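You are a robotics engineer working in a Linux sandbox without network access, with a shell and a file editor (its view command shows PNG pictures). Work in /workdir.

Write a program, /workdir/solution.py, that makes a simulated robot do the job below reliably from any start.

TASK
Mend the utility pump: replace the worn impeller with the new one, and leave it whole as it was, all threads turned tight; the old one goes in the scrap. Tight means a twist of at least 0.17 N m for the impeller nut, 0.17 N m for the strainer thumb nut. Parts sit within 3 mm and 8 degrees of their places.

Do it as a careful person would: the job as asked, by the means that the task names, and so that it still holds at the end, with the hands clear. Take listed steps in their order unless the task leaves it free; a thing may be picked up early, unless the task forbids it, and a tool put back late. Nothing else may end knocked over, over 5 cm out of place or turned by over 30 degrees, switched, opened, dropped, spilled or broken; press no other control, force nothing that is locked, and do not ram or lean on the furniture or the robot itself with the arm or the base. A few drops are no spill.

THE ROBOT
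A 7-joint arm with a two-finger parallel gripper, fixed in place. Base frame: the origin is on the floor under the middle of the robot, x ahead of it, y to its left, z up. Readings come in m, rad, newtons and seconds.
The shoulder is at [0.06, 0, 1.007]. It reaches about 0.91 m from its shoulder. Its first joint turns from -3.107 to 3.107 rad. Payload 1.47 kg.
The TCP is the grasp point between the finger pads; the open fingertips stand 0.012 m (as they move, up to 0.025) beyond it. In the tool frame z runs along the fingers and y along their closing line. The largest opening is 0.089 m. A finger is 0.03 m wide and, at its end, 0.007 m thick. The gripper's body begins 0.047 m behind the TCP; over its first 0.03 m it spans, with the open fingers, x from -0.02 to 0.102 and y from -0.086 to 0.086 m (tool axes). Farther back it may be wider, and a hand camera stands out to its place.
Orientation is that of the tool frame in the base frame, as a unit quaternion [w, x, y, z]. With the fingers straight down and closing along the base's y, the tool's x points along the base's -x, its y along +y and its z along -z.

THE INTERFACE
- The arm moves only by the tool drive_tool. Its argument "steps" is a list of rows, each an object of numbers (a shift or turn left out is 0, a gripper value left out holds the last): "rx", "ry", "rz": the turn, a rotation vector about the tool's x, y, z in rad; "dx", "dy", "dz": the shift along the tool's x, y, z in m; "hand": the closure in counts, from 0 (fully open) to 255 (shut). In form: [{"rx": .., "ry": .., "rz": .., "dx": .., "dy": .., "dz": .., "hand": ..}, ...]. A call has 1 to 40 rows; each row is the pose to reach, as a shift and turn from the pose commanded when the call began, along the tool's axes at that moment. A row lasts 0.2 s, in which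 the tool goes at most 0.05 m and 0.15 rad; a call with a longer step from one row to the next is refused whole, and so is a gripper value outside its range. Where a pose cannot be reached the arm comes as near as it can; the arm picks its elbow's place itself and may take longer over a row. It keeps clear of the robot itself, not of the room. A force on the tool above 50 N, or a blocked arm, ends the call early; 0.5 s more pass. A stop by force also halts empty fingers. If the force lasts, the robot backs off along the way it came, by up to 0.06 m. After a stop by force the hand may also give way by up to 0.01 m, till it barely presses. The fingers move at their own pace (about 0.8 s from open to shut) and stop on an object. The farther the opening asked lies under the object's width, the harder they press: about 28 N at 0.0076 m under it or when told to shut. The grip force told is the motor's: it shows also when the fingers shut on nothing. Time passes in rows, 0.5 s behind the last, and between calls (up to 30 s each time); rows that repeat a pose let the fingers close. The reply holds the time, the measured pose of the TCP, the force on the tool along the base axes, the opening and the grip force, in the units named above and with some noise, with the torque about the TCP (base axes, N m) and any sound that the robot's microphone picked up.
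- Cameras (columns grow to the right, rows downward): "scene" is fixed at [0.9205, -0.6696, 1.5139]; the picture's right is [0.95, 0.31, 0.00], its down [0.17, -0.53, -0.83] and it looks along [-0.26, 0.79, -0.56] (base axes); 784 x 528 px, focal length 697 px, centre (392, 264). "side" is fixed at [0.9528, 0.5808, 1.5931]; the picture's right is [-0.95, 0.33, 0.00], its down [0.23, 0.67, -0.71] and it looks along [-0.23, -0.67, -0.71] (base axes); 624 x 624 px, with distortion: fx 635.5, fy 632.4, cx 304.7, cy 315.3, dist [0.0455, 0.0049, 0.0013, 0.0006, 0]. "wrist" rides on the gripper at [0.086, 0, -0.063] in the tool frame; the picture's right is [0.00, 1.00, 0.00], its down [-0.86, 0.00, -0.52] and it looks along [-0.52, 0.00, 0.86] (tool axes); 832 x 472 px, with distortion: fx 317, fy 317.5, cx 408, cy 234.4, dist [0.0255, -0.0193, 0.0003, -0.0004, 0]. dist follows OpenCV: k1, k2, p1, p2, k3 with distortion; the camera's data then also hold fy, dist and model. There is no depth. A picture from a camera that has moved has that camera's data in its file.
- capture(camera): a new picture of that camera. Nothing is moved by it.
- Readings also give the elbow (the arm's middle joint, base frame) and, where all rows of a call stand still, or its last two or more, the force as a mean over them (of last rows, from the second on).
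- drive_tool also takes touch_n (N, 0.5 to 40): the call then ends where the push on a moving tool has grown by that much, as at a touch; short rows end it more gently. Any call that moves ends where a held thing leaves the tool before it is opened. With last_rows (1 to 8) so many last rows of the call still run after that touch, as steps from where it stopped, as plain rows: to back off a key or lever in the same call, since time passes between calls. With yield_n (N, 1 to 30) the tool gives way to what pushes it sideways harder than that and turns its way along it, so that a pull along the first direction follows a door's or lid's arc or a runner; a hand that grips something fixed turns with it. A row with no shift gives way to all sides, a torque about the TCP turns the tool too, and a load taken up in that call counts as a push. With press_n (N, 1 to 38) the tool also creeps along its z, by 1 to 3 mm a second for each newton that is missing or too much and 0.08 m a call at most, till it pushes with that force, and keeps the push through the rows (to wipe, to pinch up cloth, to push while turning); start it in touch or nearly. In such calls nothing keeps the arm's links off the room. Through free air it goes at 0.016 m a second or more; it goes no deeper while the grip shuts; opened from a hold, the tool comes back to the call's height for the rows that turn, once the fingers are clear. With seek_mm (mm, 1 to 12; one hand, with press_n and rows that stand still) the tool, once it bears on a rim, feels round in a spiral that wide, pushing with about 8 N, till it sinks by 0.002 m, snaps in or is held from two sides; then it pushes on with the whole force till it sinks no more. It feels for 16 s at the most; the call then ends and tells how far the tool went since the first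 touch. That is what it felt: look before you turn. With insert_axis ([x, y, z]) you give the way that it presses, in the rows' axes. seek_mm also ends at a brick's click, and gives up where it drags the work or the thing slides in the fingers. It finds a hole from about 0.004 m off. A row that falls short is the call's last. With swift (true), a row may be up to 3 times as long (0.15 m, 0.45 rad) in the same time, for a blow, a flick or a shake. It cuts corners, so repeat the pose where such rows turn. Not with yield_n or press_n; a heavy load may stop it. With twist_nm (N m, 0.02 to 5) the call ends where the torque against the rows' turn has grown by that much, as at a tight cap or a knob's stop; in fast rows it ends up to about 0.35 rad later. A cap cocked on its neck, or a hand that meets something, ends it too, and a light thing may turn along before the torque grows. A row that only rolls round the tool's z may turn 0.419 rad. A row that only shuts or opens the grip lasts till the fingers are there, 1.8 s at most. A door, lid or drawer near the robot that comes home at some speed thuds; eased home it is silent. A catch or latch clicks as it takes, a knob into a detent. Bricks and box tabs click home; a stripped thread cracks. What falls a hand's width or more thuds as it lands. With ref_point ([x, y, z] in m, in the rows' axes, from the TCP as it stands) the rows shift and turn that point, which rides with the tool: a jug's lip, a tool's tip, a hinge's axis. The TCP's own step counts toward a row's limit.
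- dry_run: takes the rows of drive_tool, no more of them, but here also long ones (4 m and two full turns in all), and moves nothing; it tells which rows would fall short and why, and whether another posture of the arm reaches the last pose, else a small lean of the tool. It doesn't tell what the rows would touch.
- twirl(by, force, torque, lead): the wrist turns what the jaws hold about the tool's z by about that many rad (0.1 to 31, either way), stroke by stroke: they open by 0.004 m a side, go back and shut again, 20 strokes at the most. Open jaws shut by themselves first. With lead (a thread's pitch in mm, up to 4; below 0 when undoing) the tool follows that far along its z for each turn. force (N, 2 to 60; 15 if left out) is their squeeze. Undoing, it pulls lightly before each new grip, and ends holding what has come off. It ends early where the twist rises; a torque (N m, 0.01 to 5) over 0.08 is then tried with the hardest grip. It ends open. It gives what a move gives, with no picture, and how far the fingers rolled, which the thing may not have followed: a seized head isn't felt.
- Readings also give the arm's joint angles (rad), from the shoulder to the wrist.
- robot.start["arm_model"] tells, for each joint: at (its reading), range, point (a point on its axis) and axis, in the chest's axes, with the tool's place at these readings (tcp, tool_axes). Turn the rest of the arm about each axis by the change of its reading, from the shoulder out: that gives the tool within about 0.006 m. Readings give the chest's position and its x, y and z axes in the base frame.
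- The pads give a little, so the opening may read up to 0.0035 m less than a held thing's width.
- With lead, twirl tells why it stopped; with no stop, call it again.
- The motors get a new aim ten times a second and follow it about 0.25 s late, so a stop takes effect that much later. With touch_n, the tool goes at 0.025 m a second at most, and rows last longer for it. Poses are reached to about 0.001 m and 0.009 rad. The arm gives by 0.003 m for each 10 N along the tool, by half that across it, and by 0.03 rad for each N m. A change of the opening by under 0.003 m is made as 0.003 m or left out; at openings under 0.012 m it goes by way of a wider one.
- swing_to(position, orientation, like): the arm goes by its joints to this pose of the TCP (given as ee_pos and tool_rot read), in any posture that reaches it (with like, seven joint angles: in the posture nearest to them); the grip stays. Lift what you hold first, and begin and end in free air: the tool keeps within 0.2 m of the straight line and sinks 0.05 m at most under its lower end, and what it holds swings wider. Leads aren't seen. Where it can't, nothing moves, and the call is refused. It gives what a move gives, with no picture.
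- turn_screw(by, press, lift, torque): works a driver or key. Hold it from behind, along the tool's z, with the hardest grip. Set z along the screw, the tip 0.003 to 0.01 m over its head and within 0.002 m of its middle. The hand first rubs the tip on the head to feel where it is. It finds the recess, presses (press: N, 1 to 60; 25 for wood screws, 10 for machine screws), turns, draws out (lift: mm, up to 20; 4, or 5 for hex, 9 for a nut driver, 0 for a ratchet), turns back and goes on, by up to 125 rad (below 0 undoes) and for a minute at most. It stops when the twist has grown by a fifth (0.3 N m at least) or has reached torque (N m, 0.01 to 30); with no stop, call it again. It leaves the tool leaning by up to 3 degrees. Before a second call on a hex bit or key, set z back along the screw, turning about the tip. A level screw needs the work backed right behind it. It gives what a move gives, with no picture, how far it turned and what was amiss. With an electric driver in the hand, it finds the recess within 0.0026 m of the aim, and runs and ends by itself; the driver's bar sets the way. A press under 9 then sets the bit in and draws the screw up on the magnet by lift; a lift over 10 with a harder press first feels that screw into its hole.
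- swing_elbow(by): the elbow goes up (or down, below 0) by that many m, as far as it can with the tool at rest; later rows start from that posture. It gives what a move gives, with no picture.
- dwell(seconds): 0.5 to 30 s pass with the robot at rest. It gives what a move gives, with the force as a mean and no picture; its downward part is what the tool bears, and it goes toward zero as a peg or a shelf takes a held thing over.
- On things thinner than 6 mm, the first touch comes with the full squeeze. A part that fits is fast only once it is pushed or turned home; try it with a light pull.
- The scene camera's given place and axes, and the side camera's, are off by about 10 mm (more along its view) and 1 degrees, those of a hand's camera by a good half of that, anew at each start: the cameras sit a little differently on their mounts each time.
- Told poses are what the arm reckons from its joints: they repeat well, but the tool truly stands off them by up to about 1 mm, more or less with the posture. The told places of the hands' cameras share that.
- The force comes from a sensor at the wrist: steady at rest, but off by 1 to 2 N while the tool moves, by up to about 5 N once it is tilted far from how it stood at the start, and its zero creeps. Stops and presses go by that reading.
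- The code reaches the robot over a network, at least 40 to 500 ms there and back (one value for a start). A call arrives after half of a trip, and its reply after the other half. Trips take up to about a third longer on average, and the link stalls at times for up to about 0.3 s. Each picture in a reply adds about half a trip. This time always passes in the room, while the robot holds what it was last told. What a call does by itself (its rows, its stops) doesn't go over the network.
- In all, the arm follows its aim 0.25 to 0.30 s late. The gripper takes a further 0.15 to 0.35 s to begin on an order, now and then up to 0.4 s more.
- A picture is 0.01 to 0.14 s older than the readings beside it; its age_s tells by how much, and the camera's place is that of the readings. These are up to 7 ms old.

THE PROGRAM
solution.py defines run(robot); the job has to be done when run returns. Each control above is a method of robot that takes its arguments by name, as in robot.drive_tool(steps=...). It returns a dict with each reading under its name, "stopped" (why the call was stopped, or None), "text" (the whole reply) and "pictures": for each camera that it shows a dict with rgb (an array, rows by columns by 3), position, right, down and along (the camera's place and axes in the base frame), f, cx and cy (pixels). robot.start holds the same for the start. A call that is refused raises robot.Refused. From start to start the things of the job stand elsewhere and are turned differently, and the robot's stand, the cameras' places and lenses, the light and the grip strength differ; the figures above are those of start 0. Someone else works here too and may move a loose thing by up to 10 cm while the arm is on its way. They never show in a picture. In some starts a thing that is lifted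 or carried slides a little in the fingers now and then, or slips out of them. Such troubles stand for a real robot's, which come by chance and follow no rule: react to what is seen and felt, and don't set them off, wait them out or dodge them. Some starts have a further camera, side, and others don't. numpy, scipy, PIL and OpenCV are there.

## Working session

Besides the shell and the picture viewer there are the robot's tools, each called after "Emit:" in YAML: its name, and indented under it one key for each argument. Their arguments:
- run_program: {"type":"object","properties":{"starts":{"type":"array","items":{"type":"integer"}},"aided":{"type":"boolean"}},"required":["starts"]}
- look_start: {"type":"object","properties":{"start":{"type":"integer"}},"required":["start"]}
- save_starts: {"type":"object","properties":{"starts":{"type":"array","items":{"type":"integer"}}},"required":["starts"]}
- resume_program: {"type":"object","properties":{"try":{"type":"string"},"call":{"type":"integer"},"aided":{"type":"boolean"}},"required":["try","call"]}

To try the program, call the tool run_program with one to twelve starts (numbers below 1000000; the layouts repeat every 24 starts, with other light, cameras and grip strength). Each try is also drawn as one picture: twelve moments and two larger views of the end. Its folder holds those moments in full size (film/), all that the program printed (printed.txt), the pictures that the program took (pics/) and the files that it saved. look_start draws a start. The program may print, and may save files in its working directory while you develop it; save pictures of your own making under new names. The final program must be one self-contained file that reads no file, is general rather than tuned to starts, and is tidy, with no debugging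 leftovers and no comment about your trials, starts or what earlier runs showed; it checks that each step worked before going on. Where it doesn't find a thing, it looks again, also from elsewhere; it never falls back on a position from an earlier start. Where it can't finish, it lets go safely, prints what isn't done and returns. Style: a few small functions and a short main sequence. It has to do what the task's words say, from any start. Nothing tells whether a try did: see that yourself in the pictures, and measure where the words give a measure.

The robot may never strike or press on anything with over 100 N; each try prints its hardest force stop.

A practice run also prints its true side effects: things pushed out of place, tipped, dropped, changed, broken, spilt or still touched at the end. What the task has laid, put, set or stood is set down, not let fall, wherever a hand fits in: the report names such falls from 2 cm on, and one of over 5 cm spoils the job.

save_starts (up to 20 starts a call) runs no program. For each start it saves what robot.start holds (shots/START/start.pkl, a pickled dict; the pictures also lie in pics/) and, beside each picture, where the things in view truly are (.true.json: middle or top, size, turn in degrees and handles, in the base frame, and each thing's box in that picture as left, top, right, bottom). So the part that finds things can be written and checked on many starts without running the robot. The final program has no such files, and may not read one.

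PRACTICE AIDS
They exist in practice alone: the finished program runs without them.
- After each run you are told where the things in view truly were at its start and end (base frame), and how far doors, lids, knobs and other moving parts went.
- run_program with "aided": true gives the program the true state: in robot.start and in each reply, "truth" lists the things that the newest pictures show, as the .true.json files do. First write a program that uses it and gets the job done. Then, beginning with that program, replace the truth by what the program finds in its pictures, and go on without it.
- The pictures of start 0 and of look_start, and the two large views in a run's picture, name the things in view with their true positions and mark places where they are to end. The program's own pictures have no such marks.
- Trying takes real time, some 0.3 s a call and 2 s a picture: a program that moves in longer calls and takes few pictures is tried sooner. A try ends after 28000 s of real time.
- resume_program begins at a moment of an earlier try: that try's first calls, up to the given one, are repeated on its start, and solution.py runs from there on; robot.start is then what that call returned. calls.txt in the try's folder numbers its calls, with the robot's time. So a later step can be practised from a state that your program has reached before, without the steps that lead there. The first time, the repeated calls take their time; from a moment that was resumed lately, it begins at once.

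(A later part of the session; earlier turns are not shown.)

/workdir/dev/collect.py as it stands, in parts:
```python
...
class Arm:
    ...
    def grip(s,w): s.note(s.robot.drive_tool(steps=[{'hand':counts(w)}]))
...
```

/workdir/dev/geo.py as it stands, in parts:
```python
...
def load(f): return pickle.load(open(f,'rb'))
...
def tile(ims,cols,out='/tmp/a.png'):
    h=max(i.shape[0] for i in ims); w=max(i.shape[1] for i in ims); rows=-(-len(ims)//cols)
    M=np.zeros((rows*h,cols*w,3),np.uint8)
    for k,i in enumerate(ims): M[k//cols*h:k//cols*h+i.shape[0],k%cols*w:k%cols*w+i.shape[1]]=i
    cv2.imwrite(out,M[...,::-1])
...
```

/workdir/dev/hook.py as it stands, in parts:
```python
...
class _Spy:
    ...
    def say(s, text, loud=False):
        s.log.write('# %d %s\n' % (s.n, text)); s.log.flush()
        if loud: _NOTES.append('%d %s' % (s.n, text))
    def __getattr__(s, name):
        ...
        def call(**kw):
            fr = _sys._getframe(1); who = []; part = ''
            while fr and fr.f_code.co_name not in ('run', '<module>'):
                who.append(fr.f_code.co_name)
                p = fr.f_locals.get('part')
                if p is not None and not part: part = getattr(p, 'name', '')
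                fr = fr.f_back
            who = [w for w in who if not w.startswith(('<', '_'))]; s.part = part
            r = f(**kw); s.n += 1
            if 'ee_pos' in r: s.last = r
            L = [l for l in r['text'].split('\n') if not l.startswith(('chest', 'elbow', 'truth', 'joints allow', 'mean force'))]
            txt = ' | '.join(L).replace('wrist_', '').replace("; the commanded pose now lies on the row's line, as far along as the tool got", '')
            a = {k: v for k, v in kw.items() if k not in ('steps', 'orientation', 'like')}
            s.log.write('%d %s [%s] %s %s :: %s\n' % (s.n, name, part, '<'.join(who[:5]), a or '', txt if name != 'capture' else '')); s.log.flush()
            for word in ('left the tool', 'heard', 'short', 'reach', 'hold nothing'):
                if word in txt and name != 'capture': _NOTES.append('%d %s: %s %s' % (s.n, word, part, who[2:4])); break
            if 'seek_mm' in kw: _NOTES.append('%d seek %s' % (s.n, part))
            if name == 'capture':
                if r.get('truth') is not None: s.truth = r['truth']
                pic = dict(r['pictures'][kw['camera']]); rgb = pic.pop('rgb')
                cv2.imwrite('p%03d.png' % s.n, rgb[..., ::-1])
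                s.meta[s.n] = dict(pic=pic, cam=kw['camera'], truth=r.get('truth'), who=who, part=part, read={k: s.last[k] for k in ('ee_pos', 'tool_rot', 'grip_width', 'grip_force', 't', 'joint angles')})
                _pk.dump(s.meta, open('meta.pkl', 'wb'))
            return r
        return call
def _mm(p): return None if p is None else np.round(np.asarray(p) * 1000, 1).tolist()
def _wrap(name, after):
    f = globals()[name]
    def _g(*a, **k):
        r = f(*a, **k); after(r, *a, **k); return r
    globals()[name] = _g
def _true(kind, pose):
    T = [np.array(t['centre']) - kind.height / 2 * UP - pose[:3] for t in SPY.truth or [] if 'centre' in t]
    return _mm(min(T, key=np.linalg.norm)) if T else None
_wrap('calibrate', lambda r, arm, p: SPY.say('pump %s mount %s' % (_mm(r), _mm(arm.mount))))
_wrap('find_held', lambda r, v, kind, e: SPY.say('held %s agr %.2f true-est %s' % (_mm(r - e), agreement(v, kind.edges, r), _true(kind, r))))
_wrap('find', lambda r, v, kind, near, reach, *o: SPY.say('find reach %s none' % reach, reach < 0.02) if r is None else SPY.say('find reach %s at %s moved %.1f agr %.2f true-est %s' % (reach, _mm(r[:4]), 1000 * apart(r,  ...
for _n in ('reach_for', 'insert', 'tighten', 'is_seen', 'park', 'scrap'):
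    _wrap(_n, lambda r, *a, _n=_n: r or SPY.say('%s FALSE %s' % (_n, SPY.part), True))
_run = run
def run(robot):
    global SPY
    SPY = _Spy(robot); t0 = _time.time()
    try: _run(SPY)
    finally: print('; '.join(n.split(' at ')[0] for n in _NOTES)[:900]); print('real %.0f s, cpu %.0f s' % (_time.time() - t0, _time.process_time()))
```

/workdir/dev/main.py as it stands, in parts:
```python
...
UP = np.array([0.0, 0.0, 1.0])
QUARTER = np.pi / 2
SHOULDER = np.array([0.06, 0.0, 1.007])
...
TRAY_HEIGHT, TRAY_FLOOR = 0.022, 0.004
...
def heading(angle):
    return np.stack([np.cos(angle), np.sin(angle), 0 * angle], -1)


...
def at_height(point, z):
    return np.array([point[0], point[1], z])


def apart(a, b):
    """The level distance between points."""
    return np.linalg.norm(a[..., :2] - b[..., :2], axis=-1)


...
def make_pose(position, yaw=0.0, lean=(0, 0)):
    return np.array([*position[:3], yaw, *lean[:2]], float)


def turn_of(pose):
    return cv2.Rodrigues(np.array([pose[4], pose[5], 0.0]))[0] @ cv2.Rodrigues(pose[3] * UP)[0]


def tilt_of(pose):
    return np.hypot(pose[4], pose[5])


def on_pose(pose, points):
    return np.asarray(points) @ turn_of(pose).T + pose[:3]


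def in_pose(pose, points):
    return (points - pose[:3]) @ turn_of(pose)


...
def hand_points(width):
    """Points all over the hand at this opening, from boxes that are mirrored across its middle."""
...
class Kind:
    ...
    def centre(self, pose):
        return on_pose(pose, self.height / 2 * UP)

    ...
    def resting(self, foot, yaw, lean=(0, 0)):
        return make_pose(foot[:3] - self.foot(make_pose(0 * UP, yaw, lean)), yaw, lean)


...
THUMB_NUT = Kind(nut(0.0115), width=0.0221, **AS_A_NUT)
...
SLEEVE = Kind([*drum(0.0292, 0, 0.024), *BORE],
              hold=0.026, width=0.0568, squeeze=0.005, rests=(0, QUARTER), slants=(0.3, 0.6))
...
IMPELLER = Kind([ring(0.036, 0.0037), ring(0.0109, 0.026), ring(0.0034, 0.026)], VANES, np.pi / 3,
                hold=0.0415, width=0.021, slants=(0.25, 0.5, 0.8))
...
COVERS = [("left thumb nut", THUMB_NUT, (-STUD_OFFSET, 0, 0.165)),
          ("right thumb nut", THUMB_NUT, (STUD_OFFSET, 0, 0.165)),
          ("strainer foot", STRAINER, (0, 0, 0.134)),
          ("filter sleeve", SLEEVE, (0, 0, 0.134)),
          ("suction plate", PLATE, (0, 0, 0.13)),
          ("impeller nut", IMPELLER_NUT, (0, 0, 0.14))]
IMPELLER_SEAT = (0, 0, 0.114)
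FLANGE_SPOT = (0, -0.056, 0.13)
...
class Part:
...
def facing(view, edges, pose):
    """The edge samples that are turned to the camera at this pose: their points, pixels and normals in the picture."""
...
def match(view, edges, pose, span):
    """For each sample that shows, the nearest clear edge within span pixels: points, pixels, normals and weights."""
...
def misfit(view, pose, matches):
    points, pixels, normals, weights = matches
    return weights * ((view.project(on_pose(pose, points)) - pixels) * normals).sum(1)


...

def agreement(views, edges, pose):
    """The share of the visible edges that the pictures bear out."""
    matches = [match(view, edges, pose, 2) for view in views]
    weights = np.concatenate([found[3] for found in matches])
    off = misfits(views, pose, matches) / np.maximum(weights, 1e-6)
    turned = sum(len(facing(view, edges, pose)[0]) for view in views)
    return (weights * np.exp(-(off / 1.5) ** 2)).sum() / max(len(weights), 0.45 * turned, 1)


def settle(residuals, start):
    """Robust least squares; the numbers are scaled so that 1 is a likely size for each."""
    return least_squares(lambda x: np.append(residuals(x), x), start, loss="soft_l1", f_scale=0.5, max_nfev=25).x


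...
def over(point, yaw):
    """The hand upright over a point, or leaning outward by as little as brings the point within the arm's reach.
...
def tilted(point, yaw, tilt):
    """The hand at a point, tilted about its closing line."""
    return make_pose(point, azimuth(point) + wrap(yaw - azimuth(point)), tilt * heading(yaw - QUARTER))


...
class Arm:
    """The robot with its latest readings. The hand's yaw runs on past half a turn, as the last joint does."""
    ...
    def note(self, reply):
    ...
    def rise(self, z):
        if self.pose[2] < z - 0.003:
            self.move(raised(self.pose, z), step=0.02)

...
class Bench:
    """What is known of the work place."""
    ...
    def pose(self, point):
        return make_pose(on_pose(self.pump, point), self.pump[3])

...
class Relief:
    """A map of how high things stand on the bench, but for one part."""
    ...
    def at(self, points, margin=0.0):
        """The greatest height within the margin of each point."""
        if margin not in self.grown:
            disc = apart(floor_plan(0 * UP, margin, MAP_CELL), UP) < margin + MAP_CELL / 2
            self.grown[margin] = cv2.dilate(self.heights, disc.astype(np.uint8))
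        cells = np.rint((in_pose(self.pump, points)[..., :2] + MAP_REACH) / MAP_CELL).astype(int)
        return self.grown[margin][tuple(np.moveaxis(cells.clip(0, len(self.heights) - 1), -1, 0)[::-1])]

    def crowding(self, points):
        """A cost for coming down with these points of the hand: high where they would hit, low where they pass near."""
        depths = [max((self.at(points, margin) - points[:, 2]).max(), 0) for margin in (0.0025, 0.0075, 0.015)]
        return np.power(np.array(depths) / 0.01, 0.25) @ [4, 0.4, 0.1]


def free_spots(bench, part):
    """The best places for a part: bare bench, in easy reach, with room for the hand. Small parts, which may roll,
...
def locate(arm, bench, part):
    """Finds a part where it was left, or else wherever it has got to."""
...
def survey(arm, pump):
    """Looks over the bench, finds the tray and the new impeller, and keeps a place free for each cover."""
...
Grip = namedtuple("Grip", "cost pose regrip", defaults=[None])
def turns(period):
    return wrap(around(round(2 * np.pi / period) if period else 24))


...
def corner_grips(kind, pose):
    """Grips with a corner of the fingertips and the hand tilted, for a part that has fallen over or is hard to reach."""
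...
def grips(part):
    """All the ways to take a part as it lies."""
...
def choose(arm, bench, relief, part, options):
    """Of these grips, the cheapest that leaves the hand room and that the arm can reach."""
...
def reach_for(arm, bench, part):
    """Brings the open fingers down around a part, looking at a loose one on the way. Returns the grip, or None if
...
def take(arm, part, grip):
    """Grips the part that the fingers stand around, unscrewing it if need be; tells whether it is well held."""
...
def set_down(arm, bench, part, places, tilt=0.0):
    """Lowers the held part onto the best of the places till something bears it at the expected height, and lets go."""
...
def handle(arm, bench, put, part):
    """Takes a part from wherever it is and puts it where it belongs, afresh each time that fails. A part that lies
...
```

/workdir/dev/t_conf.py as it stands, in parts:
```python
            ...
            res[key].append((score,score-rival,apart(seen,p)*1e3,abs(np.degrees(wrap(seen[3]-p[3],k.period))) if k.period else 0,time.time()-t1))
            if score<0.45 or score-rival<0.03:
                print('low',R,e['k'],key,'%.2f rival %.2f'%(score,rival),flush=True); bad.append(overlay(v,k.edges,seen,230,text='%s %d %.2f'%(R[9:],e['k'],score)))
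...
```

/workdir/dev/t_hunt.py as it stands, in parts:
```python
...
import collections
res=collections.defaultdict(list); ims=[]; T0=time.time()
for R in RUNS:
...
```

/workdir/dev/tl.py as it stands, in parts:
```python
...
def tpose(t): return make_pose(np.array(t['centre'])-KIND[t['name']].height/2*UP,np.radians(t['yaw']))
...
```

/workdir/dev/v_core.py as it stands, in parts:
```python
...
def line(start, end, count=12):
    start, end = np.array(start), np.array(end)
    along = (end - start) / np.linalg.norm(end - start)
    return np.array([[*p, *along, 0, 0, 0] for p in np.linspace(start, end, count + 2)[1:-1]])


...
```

View /tmp/a.png

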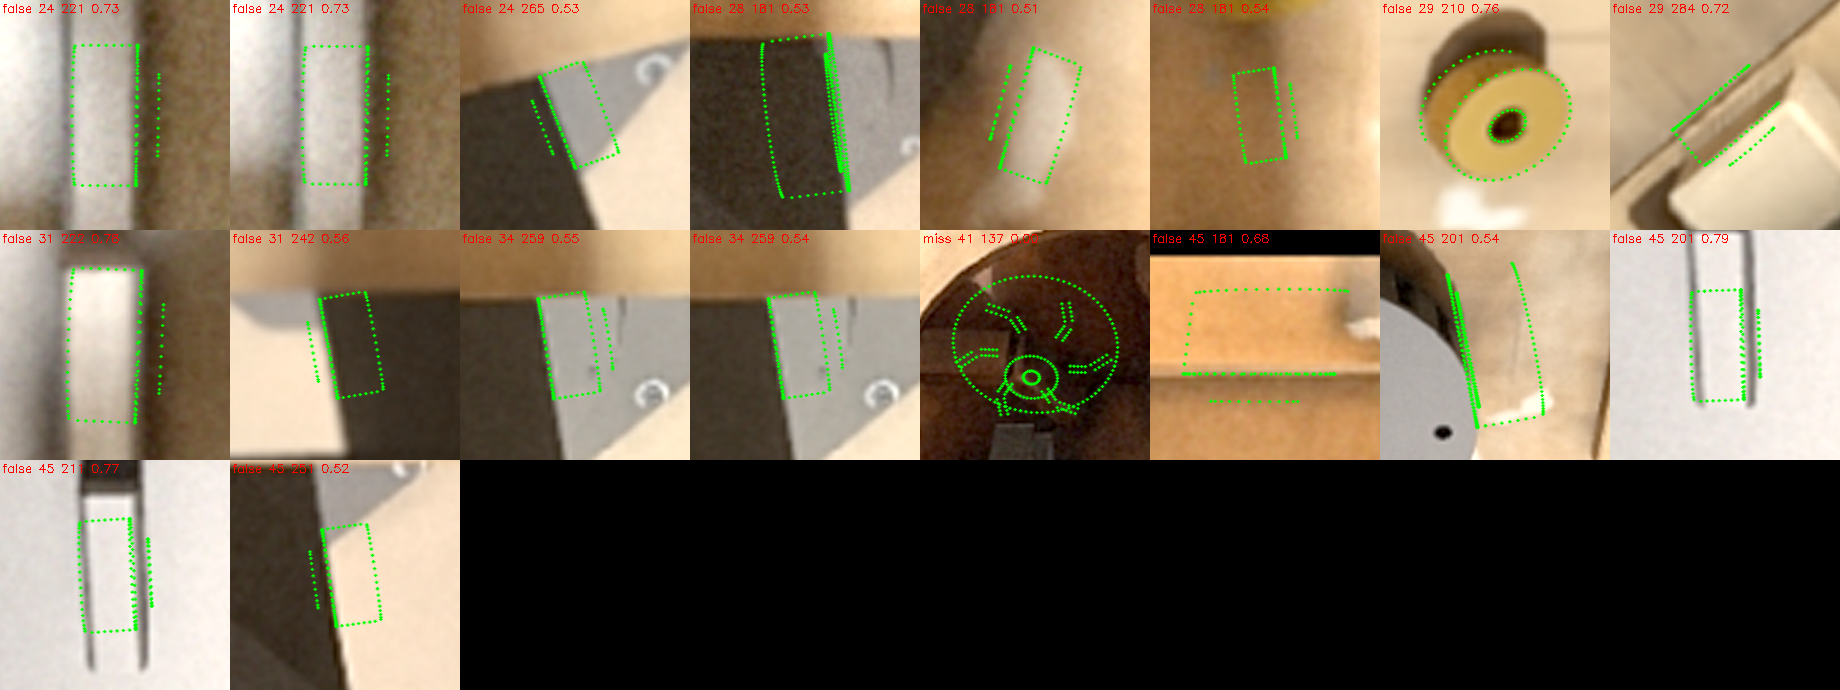

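```bash
cd /workdir/dev && python - <<'EOF'
s=open('main.py').read()
old=s[s.index("def agreement("):s.index("def settle(")]
new='''def agreement(views, edges, pose):
    """The share of the visible edges that the pictures bear out. It is low if those all run the same way."""
    borne = wanted = 0.0
    for view in views:
        _, _, normals, weights = found = match(view, edges, pose, 2)
        weights = weights * np.exp(-(misfit(view, pose, found) / np.maximum(weights, 1e-6) / 1.5) ** 2)
        spread, full = (abs(np.linalg.det(share * normals.T @ normals)) for share in (weights, 1))
        borne += len(weights) * np.sqrt(spread / max(full, 1))
        wanted += max(len(weights), 0.45 * len(facing(view, edges, pose)[0]), 1)
    return borne / wanted


'''
s=s.replace(old,new)
open('main.py','w').write(s)
EOF
sed -i 's/^res=coll/np.random.seed(1); res=coll/' t_hunt.py t_conf.py t_abs.py; (timeout 550 python t_conf.py; python t_abs.py)  > /tmp/c.txt & timeout 550 python t_hunt.py; cp /tmp/a.png /tmp/b.png; wait; cat /tmp/c.txt
```

```text
impeller nut 4 true [0.7  0.72 0.76] false [0.5  0.65 0.66] t [0.08 0.74]
inlet filter sleeve 5 true [0.7  0.75 0.84] false [0.31 0.4  0.43] t [0.08 0.87]
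new impeller 19 true [0.59 0.61 0.68] false [0.22 0.26 0.34] t [0.07 0.41]
strainer foot 9 true [0.7  0.77 0.85] false [0.25 0.29 0.3 ] t [0.09 0.77]
strainer thumb nut 25 true [0.6  0.63 0.75] false [0.51 0.61 0.75] t [0.07 0.83]
suction plate 7 true [0.76 0.77 0.84] false [0.24 0.27 0.27] t [0.08 0.77]
worn impeller 8 true [0.61 0.63 0.65] false [0.21 0.23 0.24] t [0.08 0.41]
59.12712240219116
low 013_start29 144 ('new impeller', 0, 'near') 0.45 rival 0.00
low 013_start29 254 ('strainer foot', 0, 'near') 0.45 rival 0.00
low 013_start29 256 ('strainer foot', 0, 'near') 0.43 rival 0.00
low 013_start39 228 ('strainer foot', 0, 'near') 0.36 rival 0.00
low 013_start39 239 ('strainer foot', 0, 'seat') 0.44 rival 0.00
('impeller nut', 0, 'far') 9 score [0.68 0.72 0.78] margin [0.17 0.17 0.21] err [1.01 2.09] yaw 0.0 t 0.09
('impeller nut', 0, 'near') 27 score [0.68 0.71 0.81] margin [0.09 0.13 0.33] err [0.76 2.66] yaw 0.0 t 0.10
('impeller nut', 0, 'seat') 8 score [0.62 0.64 0.67] margin [0.18 0.19 0.25] err [0.69 1.27] yaw 0.0 t 0.09
('impeller nut', 180, 'near') 2 score [0.69 0.69 0.71] margin [0.16 0.16 0.16] err [0.37 0.62] yaw 0.0 t 0.09
('inlet filter sleeve', 0, 'far') 9 score [0.69 0.7  0.86] margin [0.43 0.5  0.62] err [0.95 1.57] yaw 0.0 t 0.10
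('inlet filter sleeve', 0, 'near') 28 score [0.5  0.67 0.78] margin [0.18 0.34 0.47] err [0.81 3.07] yaw 0.0 t 0.09
('inlet filter sleeve', 0, 'seat') 8 score [0.47 0.55 0.71] margin [0.21 0.29 0.41] err [0.85 1.34] yaw 0.0 t 0.09
('new impeller', 0, 'far') 12 score [0.63 0.67 0.71] margin [0.63 0.67 0.71] err [0.89 2.34] yaw 1.2 t 0.13
('new impeller', 0, 'near') 20 score [0.45 0.58 0.67] margin [0.45 0.58 0.67] err [0.65 2.34] yaw 1.0 t 0.13
('new impeller', 0, 'seat') 9 score [0.61 0.62 0.68] margin [0.61 0.62 0.68] err [0.96 1.6 ] yaw 0.8 t 0.13
('strainer foot', 0, 'far') 8 score [0.76 0.77 0.82] margin [0.76 0.77 0.82] err [0.68 1.06] yaw 0.6 t 0.27
('strainer foot', 0, 'near') 27 score [0.36 0.47 0.64] margin [0.36 0.47 0.64] err [0.89 1.79] yaw 1.8 t 0.27
('strainer foot', 0, 'seat') 8 score [0.44 0.5  0.59] margin [0.44 0.5  0.59] err [0.74 1.94] yaw 0.9 t 0.28
('strainer thumb nut', 0, 'far') 15 score [0.59 0.65 0.75] margin [0.1  0.14 0.18] err [0.96 2.06] yaw 0.0 t 0.09
('strainer thumb nut', 0, 'near') 54 score [0.6  0.63 0.72] margin [0.04 0.1  0.26] err [0.7  2.88] yaw 0.0 t 0.09
('strainer thumb nut', 0, 'seat') 12 score [0.48 0.5  0.56] margin [0.06 0.08 0.11] err [0.89 1.94] yaw 0.0 t 0.10
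('strainer thumb nut', 180, 'near') 2 score [0.71 0.71 0.72] margin [0.07 0.08 0.11] err [0.75 0.86] yaw 0.0 t 0.08
('suction plate', 0, 'far') 9 score [0.77 0.81 0.83] margin [0.77 0.81 0.83] err [0.67 1.5 ] yaw 0.6 t 0.27
('suction plate', 0, 'near') 30 score [0.46 0.53 0.68] margin [0.46 0.53 0.68] err [0.55 1.9 ] yaw 0.7 t 0.27
('suction plate', 0, 'seat') 8 score [0.69 0.7  0.73] margin [0.69 0.7  0.73] err [0.98 1.85] yaw 0.4 t 0.27
('worn impeller', 0, 'far') 10 score [0.59 0.61 0.65] margin [0.59 0.61 0.65] err [0.68 1.62] yaw 0.8 t 0.13
('worn impeller', 0, 'near') 10 score [0.68 0.69 0.71] margin [0.68 0.69 0.71] err [0.59 1.92] yaw 0.7 t 0.13
59.61818790435791
('filter sleeve', 'bench', 0) 21 score [0.06 0.08 0.14 0.18 0.23] off [ 8.37 12.49]
('filter sleeve', False, 0) 14 score [0.18 0.2  0.21 0.27 0.3 ] off [ 5.69 11.17]
('filter sleeve', True, 0) 7 score [0.46 0.52 0.66 0.78 0.8 ] off [0.92 2.2 ]
('impeller nut', 'bench', 0) 21 score [0.08 0.09 0.16 0.24 0.27] off [ 6.89 10.53]
('impeller nut', False, 0) 8 score [0.4  0.42 0.44 0.45 0.46] off [7.   7.62]
('impeller nut', True, 0) 7 score [0.64 0.65 0.68 0.76 0.78] off [0.43 0.67]
('left thumb nut', False, 0) 13 score [0.19 0.2  0.23 0.25 0.25] off [ 8.91 12.03]
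('left thumb nut', True, 0) 6 score [0.52 0.53 0.58 0.62 0.62] off [0.62 1.22]
('new impeller', 'bench', 0) 21 score [0.06 0.11 0.16 0.18 0.22] off [ 8.32 11.74]
('new impeller', True, 0) 8 score [0.62 0.63 0.69 0.74 0.75] off [0.69 1.06]
('right thumb nut', 'bench', 0) 20 score [0.1  0.12 0.16 0.24 0.24] off [ 7.88 11.61]
('right thumb nut', False, 0) 14 score [0.14 0.16 0.17 0.22 0.27] off [ 8.64 10.29]
('right thumb nut', True, 0) 6 score [0.49 0.52 0.58 0.65 0.67] off [0.43 1.14]
('strainer foot', 'bench', 0) 21 score [0.13 0.14 0.17 0.22 0.24] off [ 8.11 12.28]
('strainer foot', False, 0) 14 score [0.18 0.19 0.21 0.25 0.26] off [ 6.63 10.94]
('strainer foot', True, 0) 7 score [0.62 0.62 0.64 0.7  0.7 ] off [0.95 1.16]
('suction plate', 'bench', 0) 21 score [0.08 0.11 0.15 0.2  0.22] off [ 7.48 11.16]
('suction plate', False, 0) 15 score [0.23 0.24 0.25 0.27 0.28] off [3.21 4.77]
('suction plate', True, 0) 7 score [0.71 0.73 0.75 0.82 0.84] off [0.78 1.25]
('whole', False, 0) 8 score [0.19 0.19 0.2  0.22 0.23] off [4.01 9.56]
('whole', False, 1) 7 score [0.17 0.18 0.2  0.23 0.23] off [5.7  9.81]
('whole', False, 2) 7 score [0.17 0.18 0.19 0.21 0.22] off [5.7  8.27]
('whole', False, 3) 7 score [0.18 0.18 0.18 0.2  0.22] off [ 7.11 10.18]
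('whole', False, 4) 7 score [0.43 0.46 0.49 0.52 0.52] off [0.87 1.2 ]
('whole', False, 5) 6 score [0.53 0.54 0.55 0.56 0.56] off [0.82 1.24]
('whole', True, 6) 6 score [0.59 0.6  0.64 0.68 0.71] off [0.35 0.77]
('whole', True, 7) 6 score [0.64 0.64 0.68 0.71 0.71] off [0.62 0.75]
```

```bash
cd /workdir/dev && sed -i "s|            if score<0.45 or|            if apart(seen,p)>0.0018: print('err',R,e['k'],key,(seen-p)[:3]*1e3,'hand z %.3f'%hp[2],'yaw %.2f'%hp[3],t['foot_top_z'])\n            if score<0.45 or|" t_conf.py && python t_conf.py | grep '^err'
```

```text
err 013_start24 137 ('new impeller', 0, 'far') [-1.27 -1.97  0.  ] hand z 0.970 yaw -0.22 [0.74, 0.766]
err 013_start24 265 ('strainer thumb nut', 0, 'far') [-1.32 -1.27  0.  ] hand z 0.971 yaw 0.52 [0.74, 0.754]
err 013_start34 135 ('worn impeller', 0, 'near') [-0.6  -1.82  0.  ] hand z 0.855 yaw -1.84 [0.744, 0.77]
err 013_start34 141 ('new impeller', 0, 'far') [-1.04 -2.07  0.  ] hand z 0.970 yaw 0.85 [0.74, 0.766]
err 013_start34 145 ('new impeller', 0, 'near') [-0.96 -1.6   0.  ] hand z 0.852 yaw 0.85 [0.74, 0.766]
err 013_start38 46 ('strainer thumb nut', 0, 'far') [ 2.03 -0.32  0.  ] hand z 0.971 yaw 1.58 [0.74, 0.754]
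err 013_start39 48 ('strainer thumb nut', 0, 'near') [-1.86  0.56  0.  ] hand z 0.838 yaw 0.53 [0.74, 0.754]
err 013_start39 118 ('impeller nut', 0, 'near') [-1.72  0.69  0.  ] hand z 0.838 yaw 0.53 [0.74, 0.754]
err 013_start39 142 ('new impeller', 0, 'near') [0.24 2.33 0.  ] hand z 0.853 yaw -0.71 [0.74, 0.766]
err 013_start39 144 ('new impeller', 0, 'near') [0.45 1.81 0.  ] hand z 0.807 yaw -0.71 [0.74, 0.766]
err 013_start39 158 ('impeller nut', 0, 'far') [-1.98  0.67  0.  ] hand z 0.972 yaw 0.53 [0.74, 0.754]
err 013_start39 162 ('impeller nut', 0, 'near') [-2.29  1.36  0.  ] hand z 0.839 yaw 0.53 [0.74, 0.754]
err 013_start39 164 ('impeller nut', 0, 'near') [-2.25  1.06  0.  ] hand z 0.792 yaw 0.53 [0.74, 0.754]
err 013_start39 188 ('suction plate', 0, 'near') [-0.31  1.87  0.  ] hand z 0.796 yaw 0.80 [0.74, 0.762]
err 013_start39 199 ('suction plate', 0, 'seat') [-1.51  1.07  0.  ] hand z 0.986 yaw 0.79 [0.87, 0.892]
err 013_start39 206 ('inlet filter sleeve', 0, 'near') [-1.77  1.07  0.  ] hand z 0.837 yaw 0.79 [0.74, 0.764]
err 013_start39 208 ('inlet filter sleeve', 0, 'near') [-2.95  0.83  0.  ] hand z 0.792 yaw 0.79 [0.74, 0.764]
err 013_start39 239 ('strainer foot', 0, 'seat') [-1.66  1.01  0.  ] hand z 0.985 yaw 0.79 [0.874, 0.921]
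err 013_start39 248 ('strainer thumb nut', 0, 'near') [-1.92  0.96  0.  ] hand z 0.793 yaw 0.80 [0.74, 0.754]
err 013_start39 263 ('strainer thumb nut', 0, 'seat') [-1.56  1.16  0.  ] hand z 0.987 yaw 0.79 [0.905, 0.919]
err 013_start39 270 ('strainer thumb nut', 0, 'near') [-1.87  1.04  0.  ] hand z 0.837 yaw 0.53 [0.74, 0.754]
err 013_start39 280 ('strainer thumb nut', 0, 'near') [-2.25  1.07  0.  ] hand z 0.839 yaw 0.54 [0.74, 0.754]
err 013_start39 282 ('strainer thumb nut', 0, 'near') [-2.81  0.61  0.  ] hand z 0.793 yaw 0.53 [0.74, 0.754]
err 013_start39 298 ('strainer thumb nut', 0, 'seat') [-1.74  0.67  0.  ] hand z 0.986 yaw 0.80 [0.905, 0.919]
```

```bash
cd /workdir/dev && python - <<'EOF'
s=open('hook.py').read()
a=s.index("def _mm(p)"); b=s.index("_run = run")
s=s[:a]+'''def _mm(p): return None if p is None else np.round(np.asarray(p) * 1000, 1).tolist()
def _ps(p): return None if p is None else '%s y%.0f t%.0f@%.0f' % (_mm(p[:3]), np.degrees(p[3]), np.degrees(tilt_of(p)), np.degrees(np.arctan2(p[5], p[4])) - 90)
def _wrap(name, after):
    f = globals()[name]
    def _g(*a, **k):
        r = f(*a, **k); after(r, *a, **k); return r
    _g.__name__ = name
    globals()[name] = _g
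def _true(kind, pose):
    T = [(np.array(t['centre']) - kind.centre(pose), t['tilt']) for t in SPY.truth or [] if 'centre' in t and 'tilt' in t]
    if T: d, t = min(T, key=lambda d: np.linalg.norm(d[0])); return 'true-est %s tilt %s' % (_mm(d), t)
    return ''
_LAST = []
def _keep(r, *a, **k): _LAST[:] = _LAST[-3:] + [r[0]]
_wrap('find', _keep)
def _fs(n): return ' / '.join('%.2f %s' % (s, _ps(p)) for s, p in _LAST[-n:])
_wrap('calibrate', lambda r, arm, p: SPY.say('pump %s mount %s' % (_mm(r), _mm(arm.mount))))
_wrap('find_held', lambda r, v, kind, e: SPY.say('held %s agr %.2f %s' % (_mm(r - e), agreement([v], kind.edges, r), _true(kind, r))))
_wrap('confirm', lambda r, v, kind, p: SPY.say('confirm %s at %s :: %s %s' % ('NONE' if r is None else 'ok', _ps(p), _fs(2), _true(kind, p if r is None else r))))
_wrap('inspect', lambda r, arm, b, rel, part, near: SPY.say('inspect %s at %s -> %s :: %s %s' % (part.name, _mm(near), _ps(r), _fs(2), _true(part.kind, make_pose(near) if r is None else r)), True))
_wrap('choose', lambda r, arm, b, rel, part, o: SPY.say('choose %s cost %.2f crowd %.2f %s regrip %s' % (part.name, r.cost, rel.crowding(on_pose(r.pose, hand_points(part.kind.opening))), _ps(r.pose), r.regrip and round(np.degrees(r.regrip))), r.regrip is not None))
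for _n in ('reach_for', 'take', 'insert', 'tighten', 'is_seen', 'park', 'scrap'):
    _wrap(_n, lambda r, *a, _n=_n: r or SPY.say('%s FALSE %s' % (_n, SPY.part), True))
'''+s[b:]
s=s.replace("for word in ('left the tool', 'heard', 'short', 'reach', 'hold nothing'):\n                if word in txt and name != 'capture'","for word in ('left the tool', 'heard', 'short', 'reach', 'hold nothing'):\n                if word in txt and name not in ('capture', 'dry_run')")
s=s.replace("n.split(' at ')[0] for n in _NOTES)[:900]","n.split(' at ')[0].split(' cost')[0] for n in _NOTES)[:700]")
open('hook.py','w').write(s)
EOF
cat > t_plan.py <<'EOF'
from tl import *
import json
class V:
    def colour(s,n,g): return np.ones(g.shape[:2],np.float32)
class A:
    width=0.04; held=None; pose=None
    def can_reach(s,a,g): return True
ims=[]; t0=time.time()
for s in range(24):
    T=sum([(lambda T:T if isinstance(T,list) else T.get('things',T))(json.load(open(f))) for f in glob.glob(f'/workdir/shots/{s}/pics/*.true.json')],[]); g=lambda n:[t for t in T if t['name']==n][0]
    t=g('strainer foot'); b=Bench(make_pose(at_height(t['centre'],.74),np.radians(t['yaw']))); b.tray=make_pose(at_height(g('scrap')['top'],.74),b.pump[3]); b.views=[V()]
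    covers=[Part(n,k,b.pose(q),b.pose(q)) for n,k,q in COVERS]; new=Part('new',IMPELLER,b.pose(IMPELLER_SEAT),tpose(g('new impeller'))); worn=Part('worn',IMPELLER,b.pose(IMPELLER_SEAT),b.pose(IMPELLER_SEAT)); b.parts=covers+[worn,new]
    for p in sorted(covers[:-1],key=lambda p:-p.kind.radius): p.spot=free_spots(b,p)[0]
    im=np.full((270,320,3),255,np.uint8); px=lambda q:tuple(((in_pose(b.pump,q[:3])[:2]*[1,-1]+[.35,.3])*400).astype(int).tolist())
    arm=A(); arm.pose=over(b.pump[:3]+.2*UP,b.pump[3]+QUARTER); hands=[]
    def put(p,places):
        rel=Relief(b,p); opts=[Grip(.15*r+.03*abs(t),tilted(q[:3]+p.kind.hold*UP,q[3]+QUARTER+t,0)) for (r,q),t in product(enumerate(places),turns(0))]
        gr=choose(arm,b,rel,p,opts); p.pose=make_pose(gr.pose[:3]-p.kind.hold*UP,gr.pose[3]-QUARTER); p.spot=None; hands.append((gr.pose,(255,0,0)))
        c=rel.crowding(on_pose(gr.pose,hand_points(p.kind.opening)))
        if c>0.3: print(s,'put',p.name,'crowd %.2f'%c)
    def pick(p):
        rel=Relief(b,p); gr=choose(arm,b,rel,p,grips(p)); c=rel.crowding(on_pose(gr.pose,hand_points(p.kind.opening)))
        if not p.seated: hands.append((gr.pose,(0,160,0)))
        if (c>0.3 and not p.seated) or gr.regrip is not None or (c>1 and s==0): print(s,'pick',p.name,'crowd %.2f'%c,gr.regrip,'reach %.3f'%apart(gr.pose,SHOULDER))
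    for p in covers[:-1]: pick(p); put(p,free_spots(b,p))
    pick(covers[-1]); put(covers[-1],[b.pose(FLANGE_SPOT)]); pick(worn); put(worn,[make_pose(b.tray[:3]+TRAY_FLOOR*UP,b.pump[3])])
    rel=Relief(b,None); H=rel.at(on_pose(b.pump,np.stack([*np.meshgrid(np.arange(320)/400-.35,.3-np.arange(270)/400),np.zeros((270,320))],-1)))-.74
    im[:]=(255*(1-(H/.27).clip(0,1)**.5*.8))[...,None]
    for p in [new]+covers[::-1]: pick(p); p.pose=p.seat
    cv2.rectangle(im,px(on_pose(b.pump,(-.31,-.27,0))),px(on_pose(b.pump,(.6,.42,0))),(150,100,0))
    for r in (.28,.66): cv2.circle(im,px(SHOULDER),int(r*400),(200,200,200))
    for h,c in hands: cv2.line(im,px(h),px(h[:3]+.1*heading(h[3])),c); cv2.line(im,px(h[:3]-.03*heading(h[3]+1.57)),px(h[:3]+.03*heading(h[3]+1.57)),c)
    cv2.putText(im,str(s),(3,15),0,.5,(0,0,255)); ims.append(im)
tile(ims,6); print(time.time()-t0)
EOF
python t_plan.py
```

```text
0 pick right thumb nut crowd 5.87 None reach 0.643
0 pick strainer foot crowd 5.82 None reach 0.620
0 pick filter sleeve crowd 7.04 None reach 0.620
0 pick suction plate crowd 7.04 None reach 0.620
0 pick impeller nut crowd 6.86 None reach 0.620
0 pick worn crowd 7.17 None reach 0.620
101.4476318359375
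```

View /tmp/a.png

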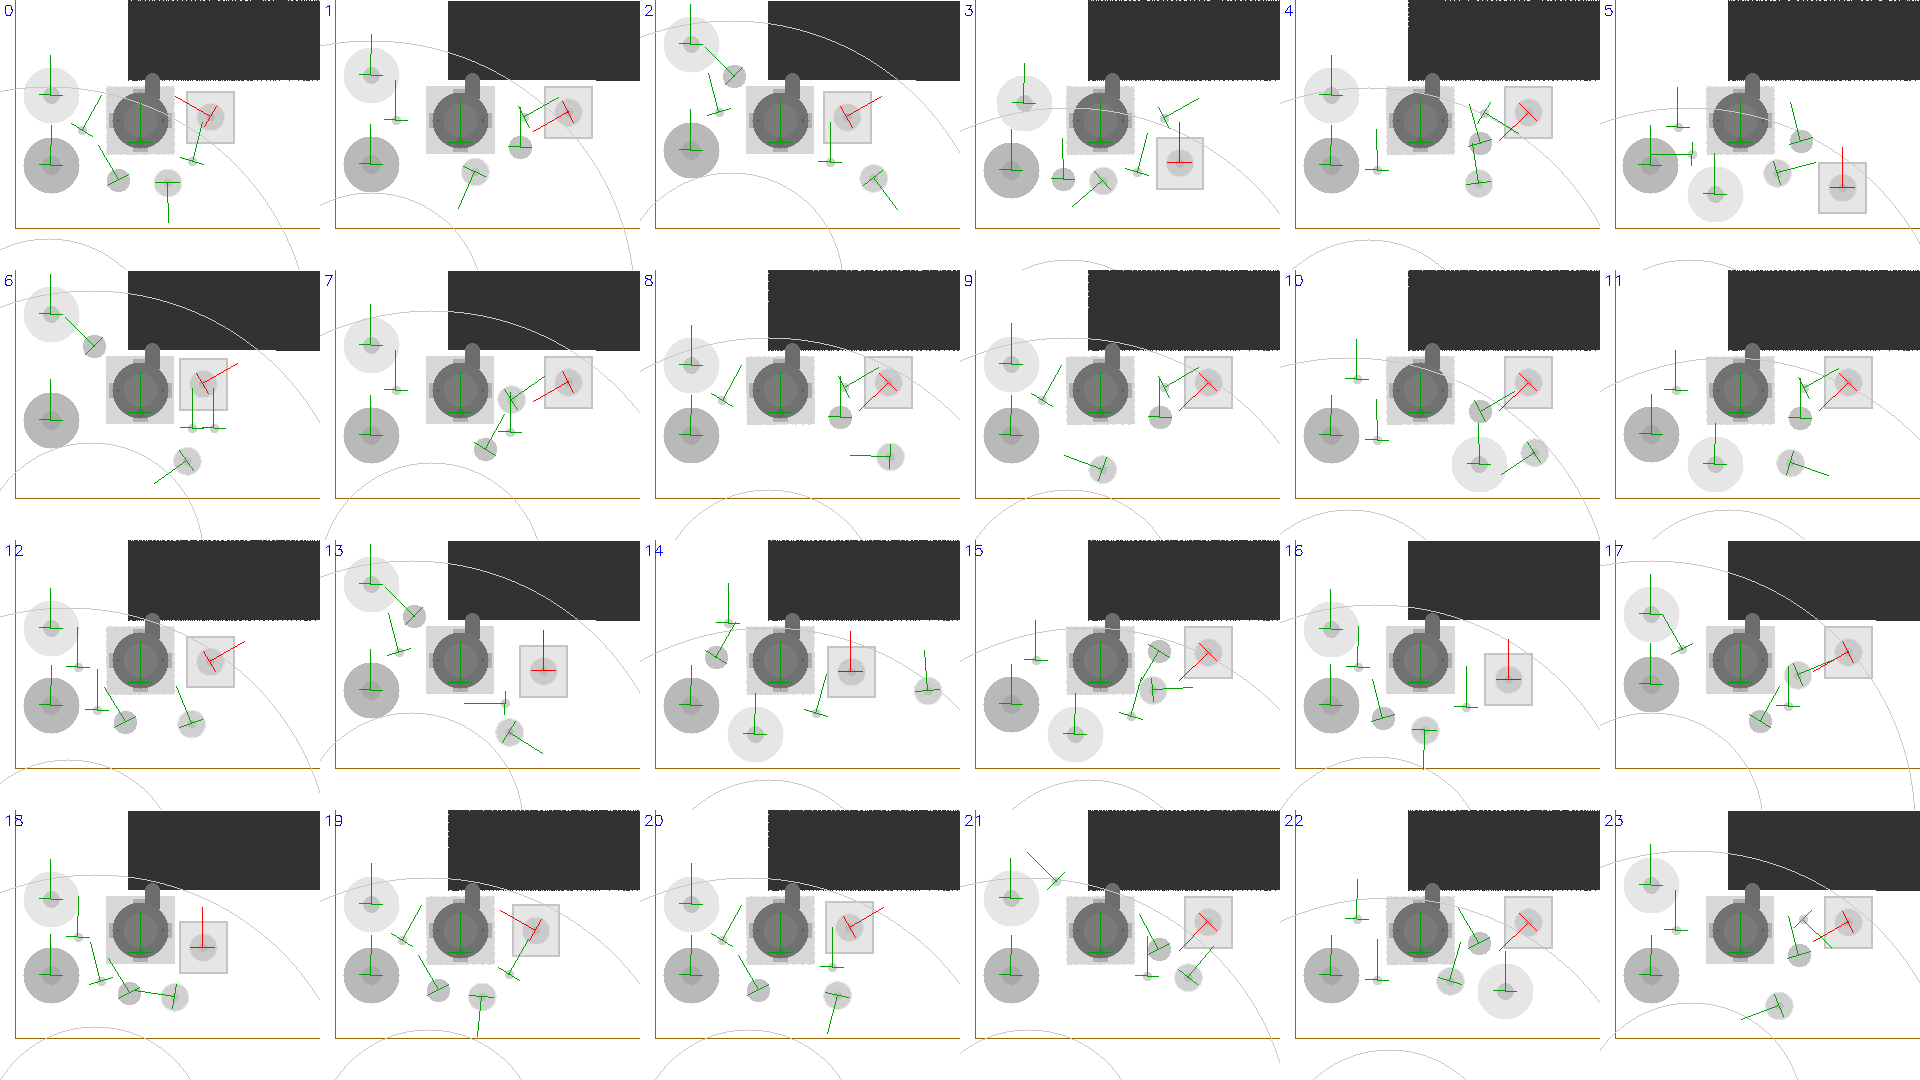

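```bash
cd /workdir/dev && cat > t_corner.py <<'EOF'
from tl import *
b=Bench(make_pose((.55,0,.74),-QUARTER))
for k,lean in ((THUMB_NUT,(np.pi,0)),(THUMB_NUT,(QUARTER,0)),(THUMB_NUT,(0,QUARTER)),(THUMB_NUT,(0,0)),(SLEEVE,(QUARTER,0)),(THUMB_NUT,(0.6,0))):
    p=Part('n',k,b.pose((0,0,.1)),k.resting(np.array([.4,.2,.74]),0,lean)); b.parts=[p]
    rel=Relief(b,p); pts=hand_points(k.opening); t0=time.time()
    G=grips(p); C=[g.cost+rel.crowding(on_pose(g.pose,pts)) for g in G]
    print('lean',lean,len(G),'%.2fs'%(time.time()-t0)); seen=set()
    for i in np.argsort(C):
        g=G[i]; R=turn_of(g.pose); tilt=np.degrees(np.arcsin(R[2,0])); key=(round(tilt),g.regrip)
        if key in seen: continue
        seen.add(key)
        if len(seen)>5: break
        c=in_pose(g.pose,k.centre(p.pose)); low=on_pose(g.pose,pts)[:,2].min()-.74
        out=''
        if g.regrip is not None:
            h=tilted(g.pose[:3],g.pose[3],g.regrip); ax=turn_of(h)@R.T@turn_of(p.pose)[:,2]; out='-> regrip %.0f result tilt %.0f'%(np.degrees(g.regrip),np.degrees(np.arccos(ax[2])))
            nut=on_pose(h,in_pose(g.pose,on_pose(p.pose,k.edges[:,:3]))); out+=' fall %.1f'%((nut[:,2].min()-on_pose(h,np.array([[.015,0,-.025],[-.015,0,-.025]]))[:,2].min())*1e3)
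        print('  cost %.2f/%.2f yaw %.0f tilt %.0f centre in hand'%(g.cost,C[i],np.degrees(g.pose[3]),tilt),c*1e3,'lowest %.1f'%(low*1e3),out)
EOF
python t_corner.py
```

```text
lean (3.141592653589793, 0) 312 0.08s
  cost 2.31/2.31 yaw 90 tilt 60 centre in hand [-10.67   0.   -20.49] lowest 1.5 -> regrip -26 result tilt 94 fall 3.1
  cost 2.42/2.42 yaw -30 tilt 51 centre in hand [-10.77   0.   -20.7 ] lowest 1.6 -> regrip -35 result tilt 95 fall 6.3
  cost 2.42/2.42 yaw 30 tilt 50 centre in hand [-10.77   0.   -20.7 ] lowest 1.6 -> regrip -35 result tilt 95 fall 6.3
  cost 2.56/2.56 yaw -90 tilt -35 centre in hand [ 10.62   0.   -20.74] lowest 1.8 -> regrip 50 result tilt 94 fall 10.5
  cost 2.61/2.61 yaw 150 tilt -26 centre in hand [ 10.34  -0.   -20.58] lowest 1.9 -> regrip 60 result tilt 94 fall 12.1
lean (1.5707963267948966, 0) 360 0.09s
  cost 1.27/1.27 yaw -90 tilt -16 centre in hand [-10.88   0.   -21.5 ] lowest 2.0 -> regrip 60 result tilt 14 fall -3.2
  cost 1.45/1.45 yaw -90 tilt -6 centre in hand [ -6.31   0.   -16.86] lowest 2.0 -> regrip 60 result tilt 24 fall 2.4
  cost 1.51/1.51 yaw 90 tilt 60 centre in hand [ -7.38  -0.   -17.2 ] lowest 1.5 -> regrip -6 result tilt 24 fall 1.1
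  cost 1.60/1.60 yaw 90 tilt 51 centre in hand [ -7.57  -0.   -17.5 ] lowest 1.6 -> regrip -16 result tilt 24 fall 4.2
  cost 1.70/1.70 yaw 90 tilt 41 centre in hand [ -7.53  -0.   -17.58] lowest 1.8 -> regrip -35 result tilt 14 fall 10.5
lean (0, 1.5707963267948966) 360 0.09s
  cost 1.27/1.27 yaw 0 tilt -16 centre in hand [-10.88   0.   -21.5 ] lowest 2.0 -> regrip 60 result tilt 14 fall -3.2
  cost 1.45/1.45 yaw 0 tilt -6 centre in hand [ -6.31   0.   -16.86] lowest 2.0 -> regrip 60 result tilt 24 fall 2.4
  cost 1.51/1.51 yaw 180 tilt 60 centre in hand [ -7.38  -0.   -17.2 ] lowest 1.5 -> regrip -6 result tilt 24 fall 1.1
  cost 1.60/1.60 yaw 180 tilt 51 centre in hand [ -7.57  -0.   -17.5 ] lowest 1.6 -> regrip -16 result tilt 24 fall 4.2
  cost 1.70/1.70 yaw 180 tilt 41 centre in hand [ -7.53  -0.   -17.58] lowest 1.8 -> regrip -35 result tilt 14 fall 10.5
lean (0, 0) 336 0.08s
  cost 0.00/0.00 yaw 90 tilt 0 centre in hand [  0.   0. -19.] lowest 2.0 
  cost 1.01/1.01 yaw 120 tilt 3 centre in hand [ -8.84  -0.   -19.31] lowest 2.0 -> regrip 3 result tilt 0 fall -1.0
  cost 1.01/1.01 yaw -90 tilt -6 centre in hand [-11.42   0.   -21.97] lowest 2.0 -> regrip -6 result tilt 0 fall -1.0
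  cost 1.01/1.01 yaw -15 tilt -7 centre in hand [  9.18  -0.   -19.62] lowest 2.0 -> regrip -6 result tilt 0 fall -1.0
  cost 1.02/1.02 yaw -135 tilt 13 centre in hand [ -9.66   0.   -20.04] lowest 2.0 -> regrip 12 result tilt 0 fall -1.0
lean (1.5707963267948966, 0) 384 0.09s
  cost 1.27/1.27 yaw -90 tilt -16 centre in hand [ -2.86  -0.   -13.48] lowest 14.2 -> regrip 60 result tilt 14 fall -2.4
  cost 1.33/1.33 yaw 90 tilt 51 centre in hand [ -3.39  -0.   -13.32] lowest 13.4 -> regrip -26 result tilt 14 fall -0.2
  cost 1.35/1.35 yaw 90 tilt 60 centre in hand [ -3.43  -0.   -13.25] lowest 13.8 -> regrip -16 result tilt 14 fall -2.3
  cost 1.37/1.37 yaw 90 tilt 41 centre in hand [ -3.33  -0.   -13.38] lowest 13.5 -> regrip -35 result tilt 14 fall 1.3
  cost 1.39/1.39 yaw -90 tilt -35 centre in hand [  3.29   0.   -13.41] lowest 13.8 -> regrip 41 result tilt 14 fall 2.0
lean (0.6, 0) 360 0.09s
  cost 1.09/1.09 yaw -90 tilt -16 centre in hand [ -9.75   0.   -20.37] lowest 2.0 -> regrip 22 result tilt 4 fall -1.2
  cost 1.13/1.13 yaw 75 tilt 12 centre in hand [  7.95  -0.   -18.54] lowest 2.0 -> regrip -16 result tilt 10 fall 0.1
  cost 1.18/1.18 yaw 90 tilt 41 centre in hand [ -6.98  -0.   -17.03] lowest 1.8 -> regrip 3 result tilt 4 fall 0.9
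  cost 1.18/1.18 yaw 75 tilt 32 centre in hand [ -6.7    0.   -16.87] lowest 1.9 -> regrip 3 result tilt 10 fall 0.5
  cost 1.20/1.20 yaw -90 tilt -35 centre in hand [  6.84   0.   -16.96] lowest 1.8 -> regrip 3 result tilt 4 fall 1.7
```

```bash
cd /workdir/dev && cat > exp_base.py <<'EOF'

# ---------------------------------------------------------------- experiment helpers
import pickle, re
def resumed(robot, run):
    robot.start = pickle.load(open(f'/workdir/runs/{run}/start.pkl', 'rb')); arm = Arm(robot)
    arm.note(robot.drive_tool(steps=[{}]))
    for l in open(f'/workdir/runs/{run}/log.txt'):
        m = re.match(r'# \d+ pump (\[.*?\]) mount (\[.*?\])', l)
        if m: arm.mount = np.array(eval(m[2])) / 1000; return arm, np.array(eval(m[1])) / 1000
def tip_over(arm, bench, part):
    """turns it a quarter further from upright"""
    real = globals()['grips']
    def forced(part):
        axis = turn_of(part.pose)[:, 2]
        return [Grip(0, g.pose, np.radians(-26)) for g in corner_grips(part.kind, part.pose)
                if turn_of(g.pose)[2, 0] > 0.85 and (axis[2] > .9 or axis @ heading(g.pose[3]) > 0.98)]
    globals()['grips'] = forced
    try: grip = reach_for(arm, bench, part)
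    finally: globals()['grips'] = real
    if grip and take(arm, part, grip): set_down(arm, bench, part, lambda: free_spots(bench, part), grip.regrip)
    locate(arm, bench, part)
EOF
cat > exp1.py <<'EOF'
def run(robot):
    arm, pump = resumed(robot, '013_start24')
    arm.rise(1.07)
    bench = survey(arm, pump); part = bench.parts[0]; part.pose = make_pose((0.329, 0.335, pump[2])); part.spot = None
    locate(arm, bench, part)
    tip_over(arm, bench, part); tip_over(arm, bench, part)
    handle(arm, bench, fit, part)
EOF
cat > mk.sh <<'EOF'
#!/bin/bash
# mk.sh [extra files]  -> solution.py = main + extras + hook
cd /workdir/dev; cat main.py "$@" hook.py > ../solution.py; python -m py_compile ../solution.py && echo built
EOF
chmod +x mk.sh; ./mk.sh exp_base.py exp1.py
```

```text
built
```

Emit:
resume_program:
  try: "013_start24"
  call: 49
  aided: true

```text
start 24: the program crashed; ended at 524 s after 138 calls; force stops 0; side effects: su impeller is still touched; picture: runs/015_start24/film.png
truly, at the start (base frame, m): new impeller middle [0.567, 0.088, 0.753], turned 137.0 degrees; suction plate middle [0.629, 0.247, 0.881], turned -45.0 degrees; strainer foot middle [0.629, 0.247, 0.897], turned -45.0 degrees; strainer thumb nut middle [0.59, 0.287, 0.912], turned -45.0 degrees; strainer thumb nut middle [0.669, 0.208, 0.912], turned -45.0 degrees; scrap top [0.759, 0.129, 0.744], turned 149.0 degrees
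truly, at the end (base frame, m): new impeller middle [0.617, 0.385, 0.774], turned 95.0 degrees; suction plate middle [0.629, 0.247, 0.881], turned -45.0 degrees; strainer foot middle [0.629, 0.247, 0.897], turned -45.0 degrees; strainer thumb nut middle [0.508, 0.323, 0.751], turned -14.0 degrees; strainer thumb nut middle [0.669, 0.208, 0.912], turned -45.0 degrees; scrap top [0.759, 0.129, 0.744], turned 149.0 degrees; scrap tray middle [0.759, 0.129, 0.752], turned 149.0 degrees
21 inspect new impeller; 24 choose left thumb nut; 52 inspect left thumb nut; 89 inspect left thumb nut; 95 inspect left thumb nut; 102 inspect left thumb nut; 103 choose left thumb nut
real 310 s, cpu 34 s
Traceback (most recent call last):
  File "solution.py", line 1240, in run
    try: _run(SPY)
         ~~~~^^^^^
  File "solution.py", line 1171, in run
    tip_over(arm, bench, part); tip_over(arm, bench, part)
                                ~~~~~~~~^^^^^^^^^^^^^^^^^^
  File "solution.py", line 1164, in tip_over
    if grip and take(arm, part, grip): set_down(arm, bench, part, lambda: free_spots(bench, part), grip.regrip)
                                       ~~~~~~~~^^^^^^^^^^^^^^^^^^^^^^^^^^^^^^^^^^^^^^^^^^^^^^^^^^^^^^^^^^^^^^^^
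  File "solution.py", line 1032, in set_down
    raise Unfinished(f"nothing bears the {part.name} where it should")
<run_path>.Unfinished: nothing bears the left thumb nut where it should
```

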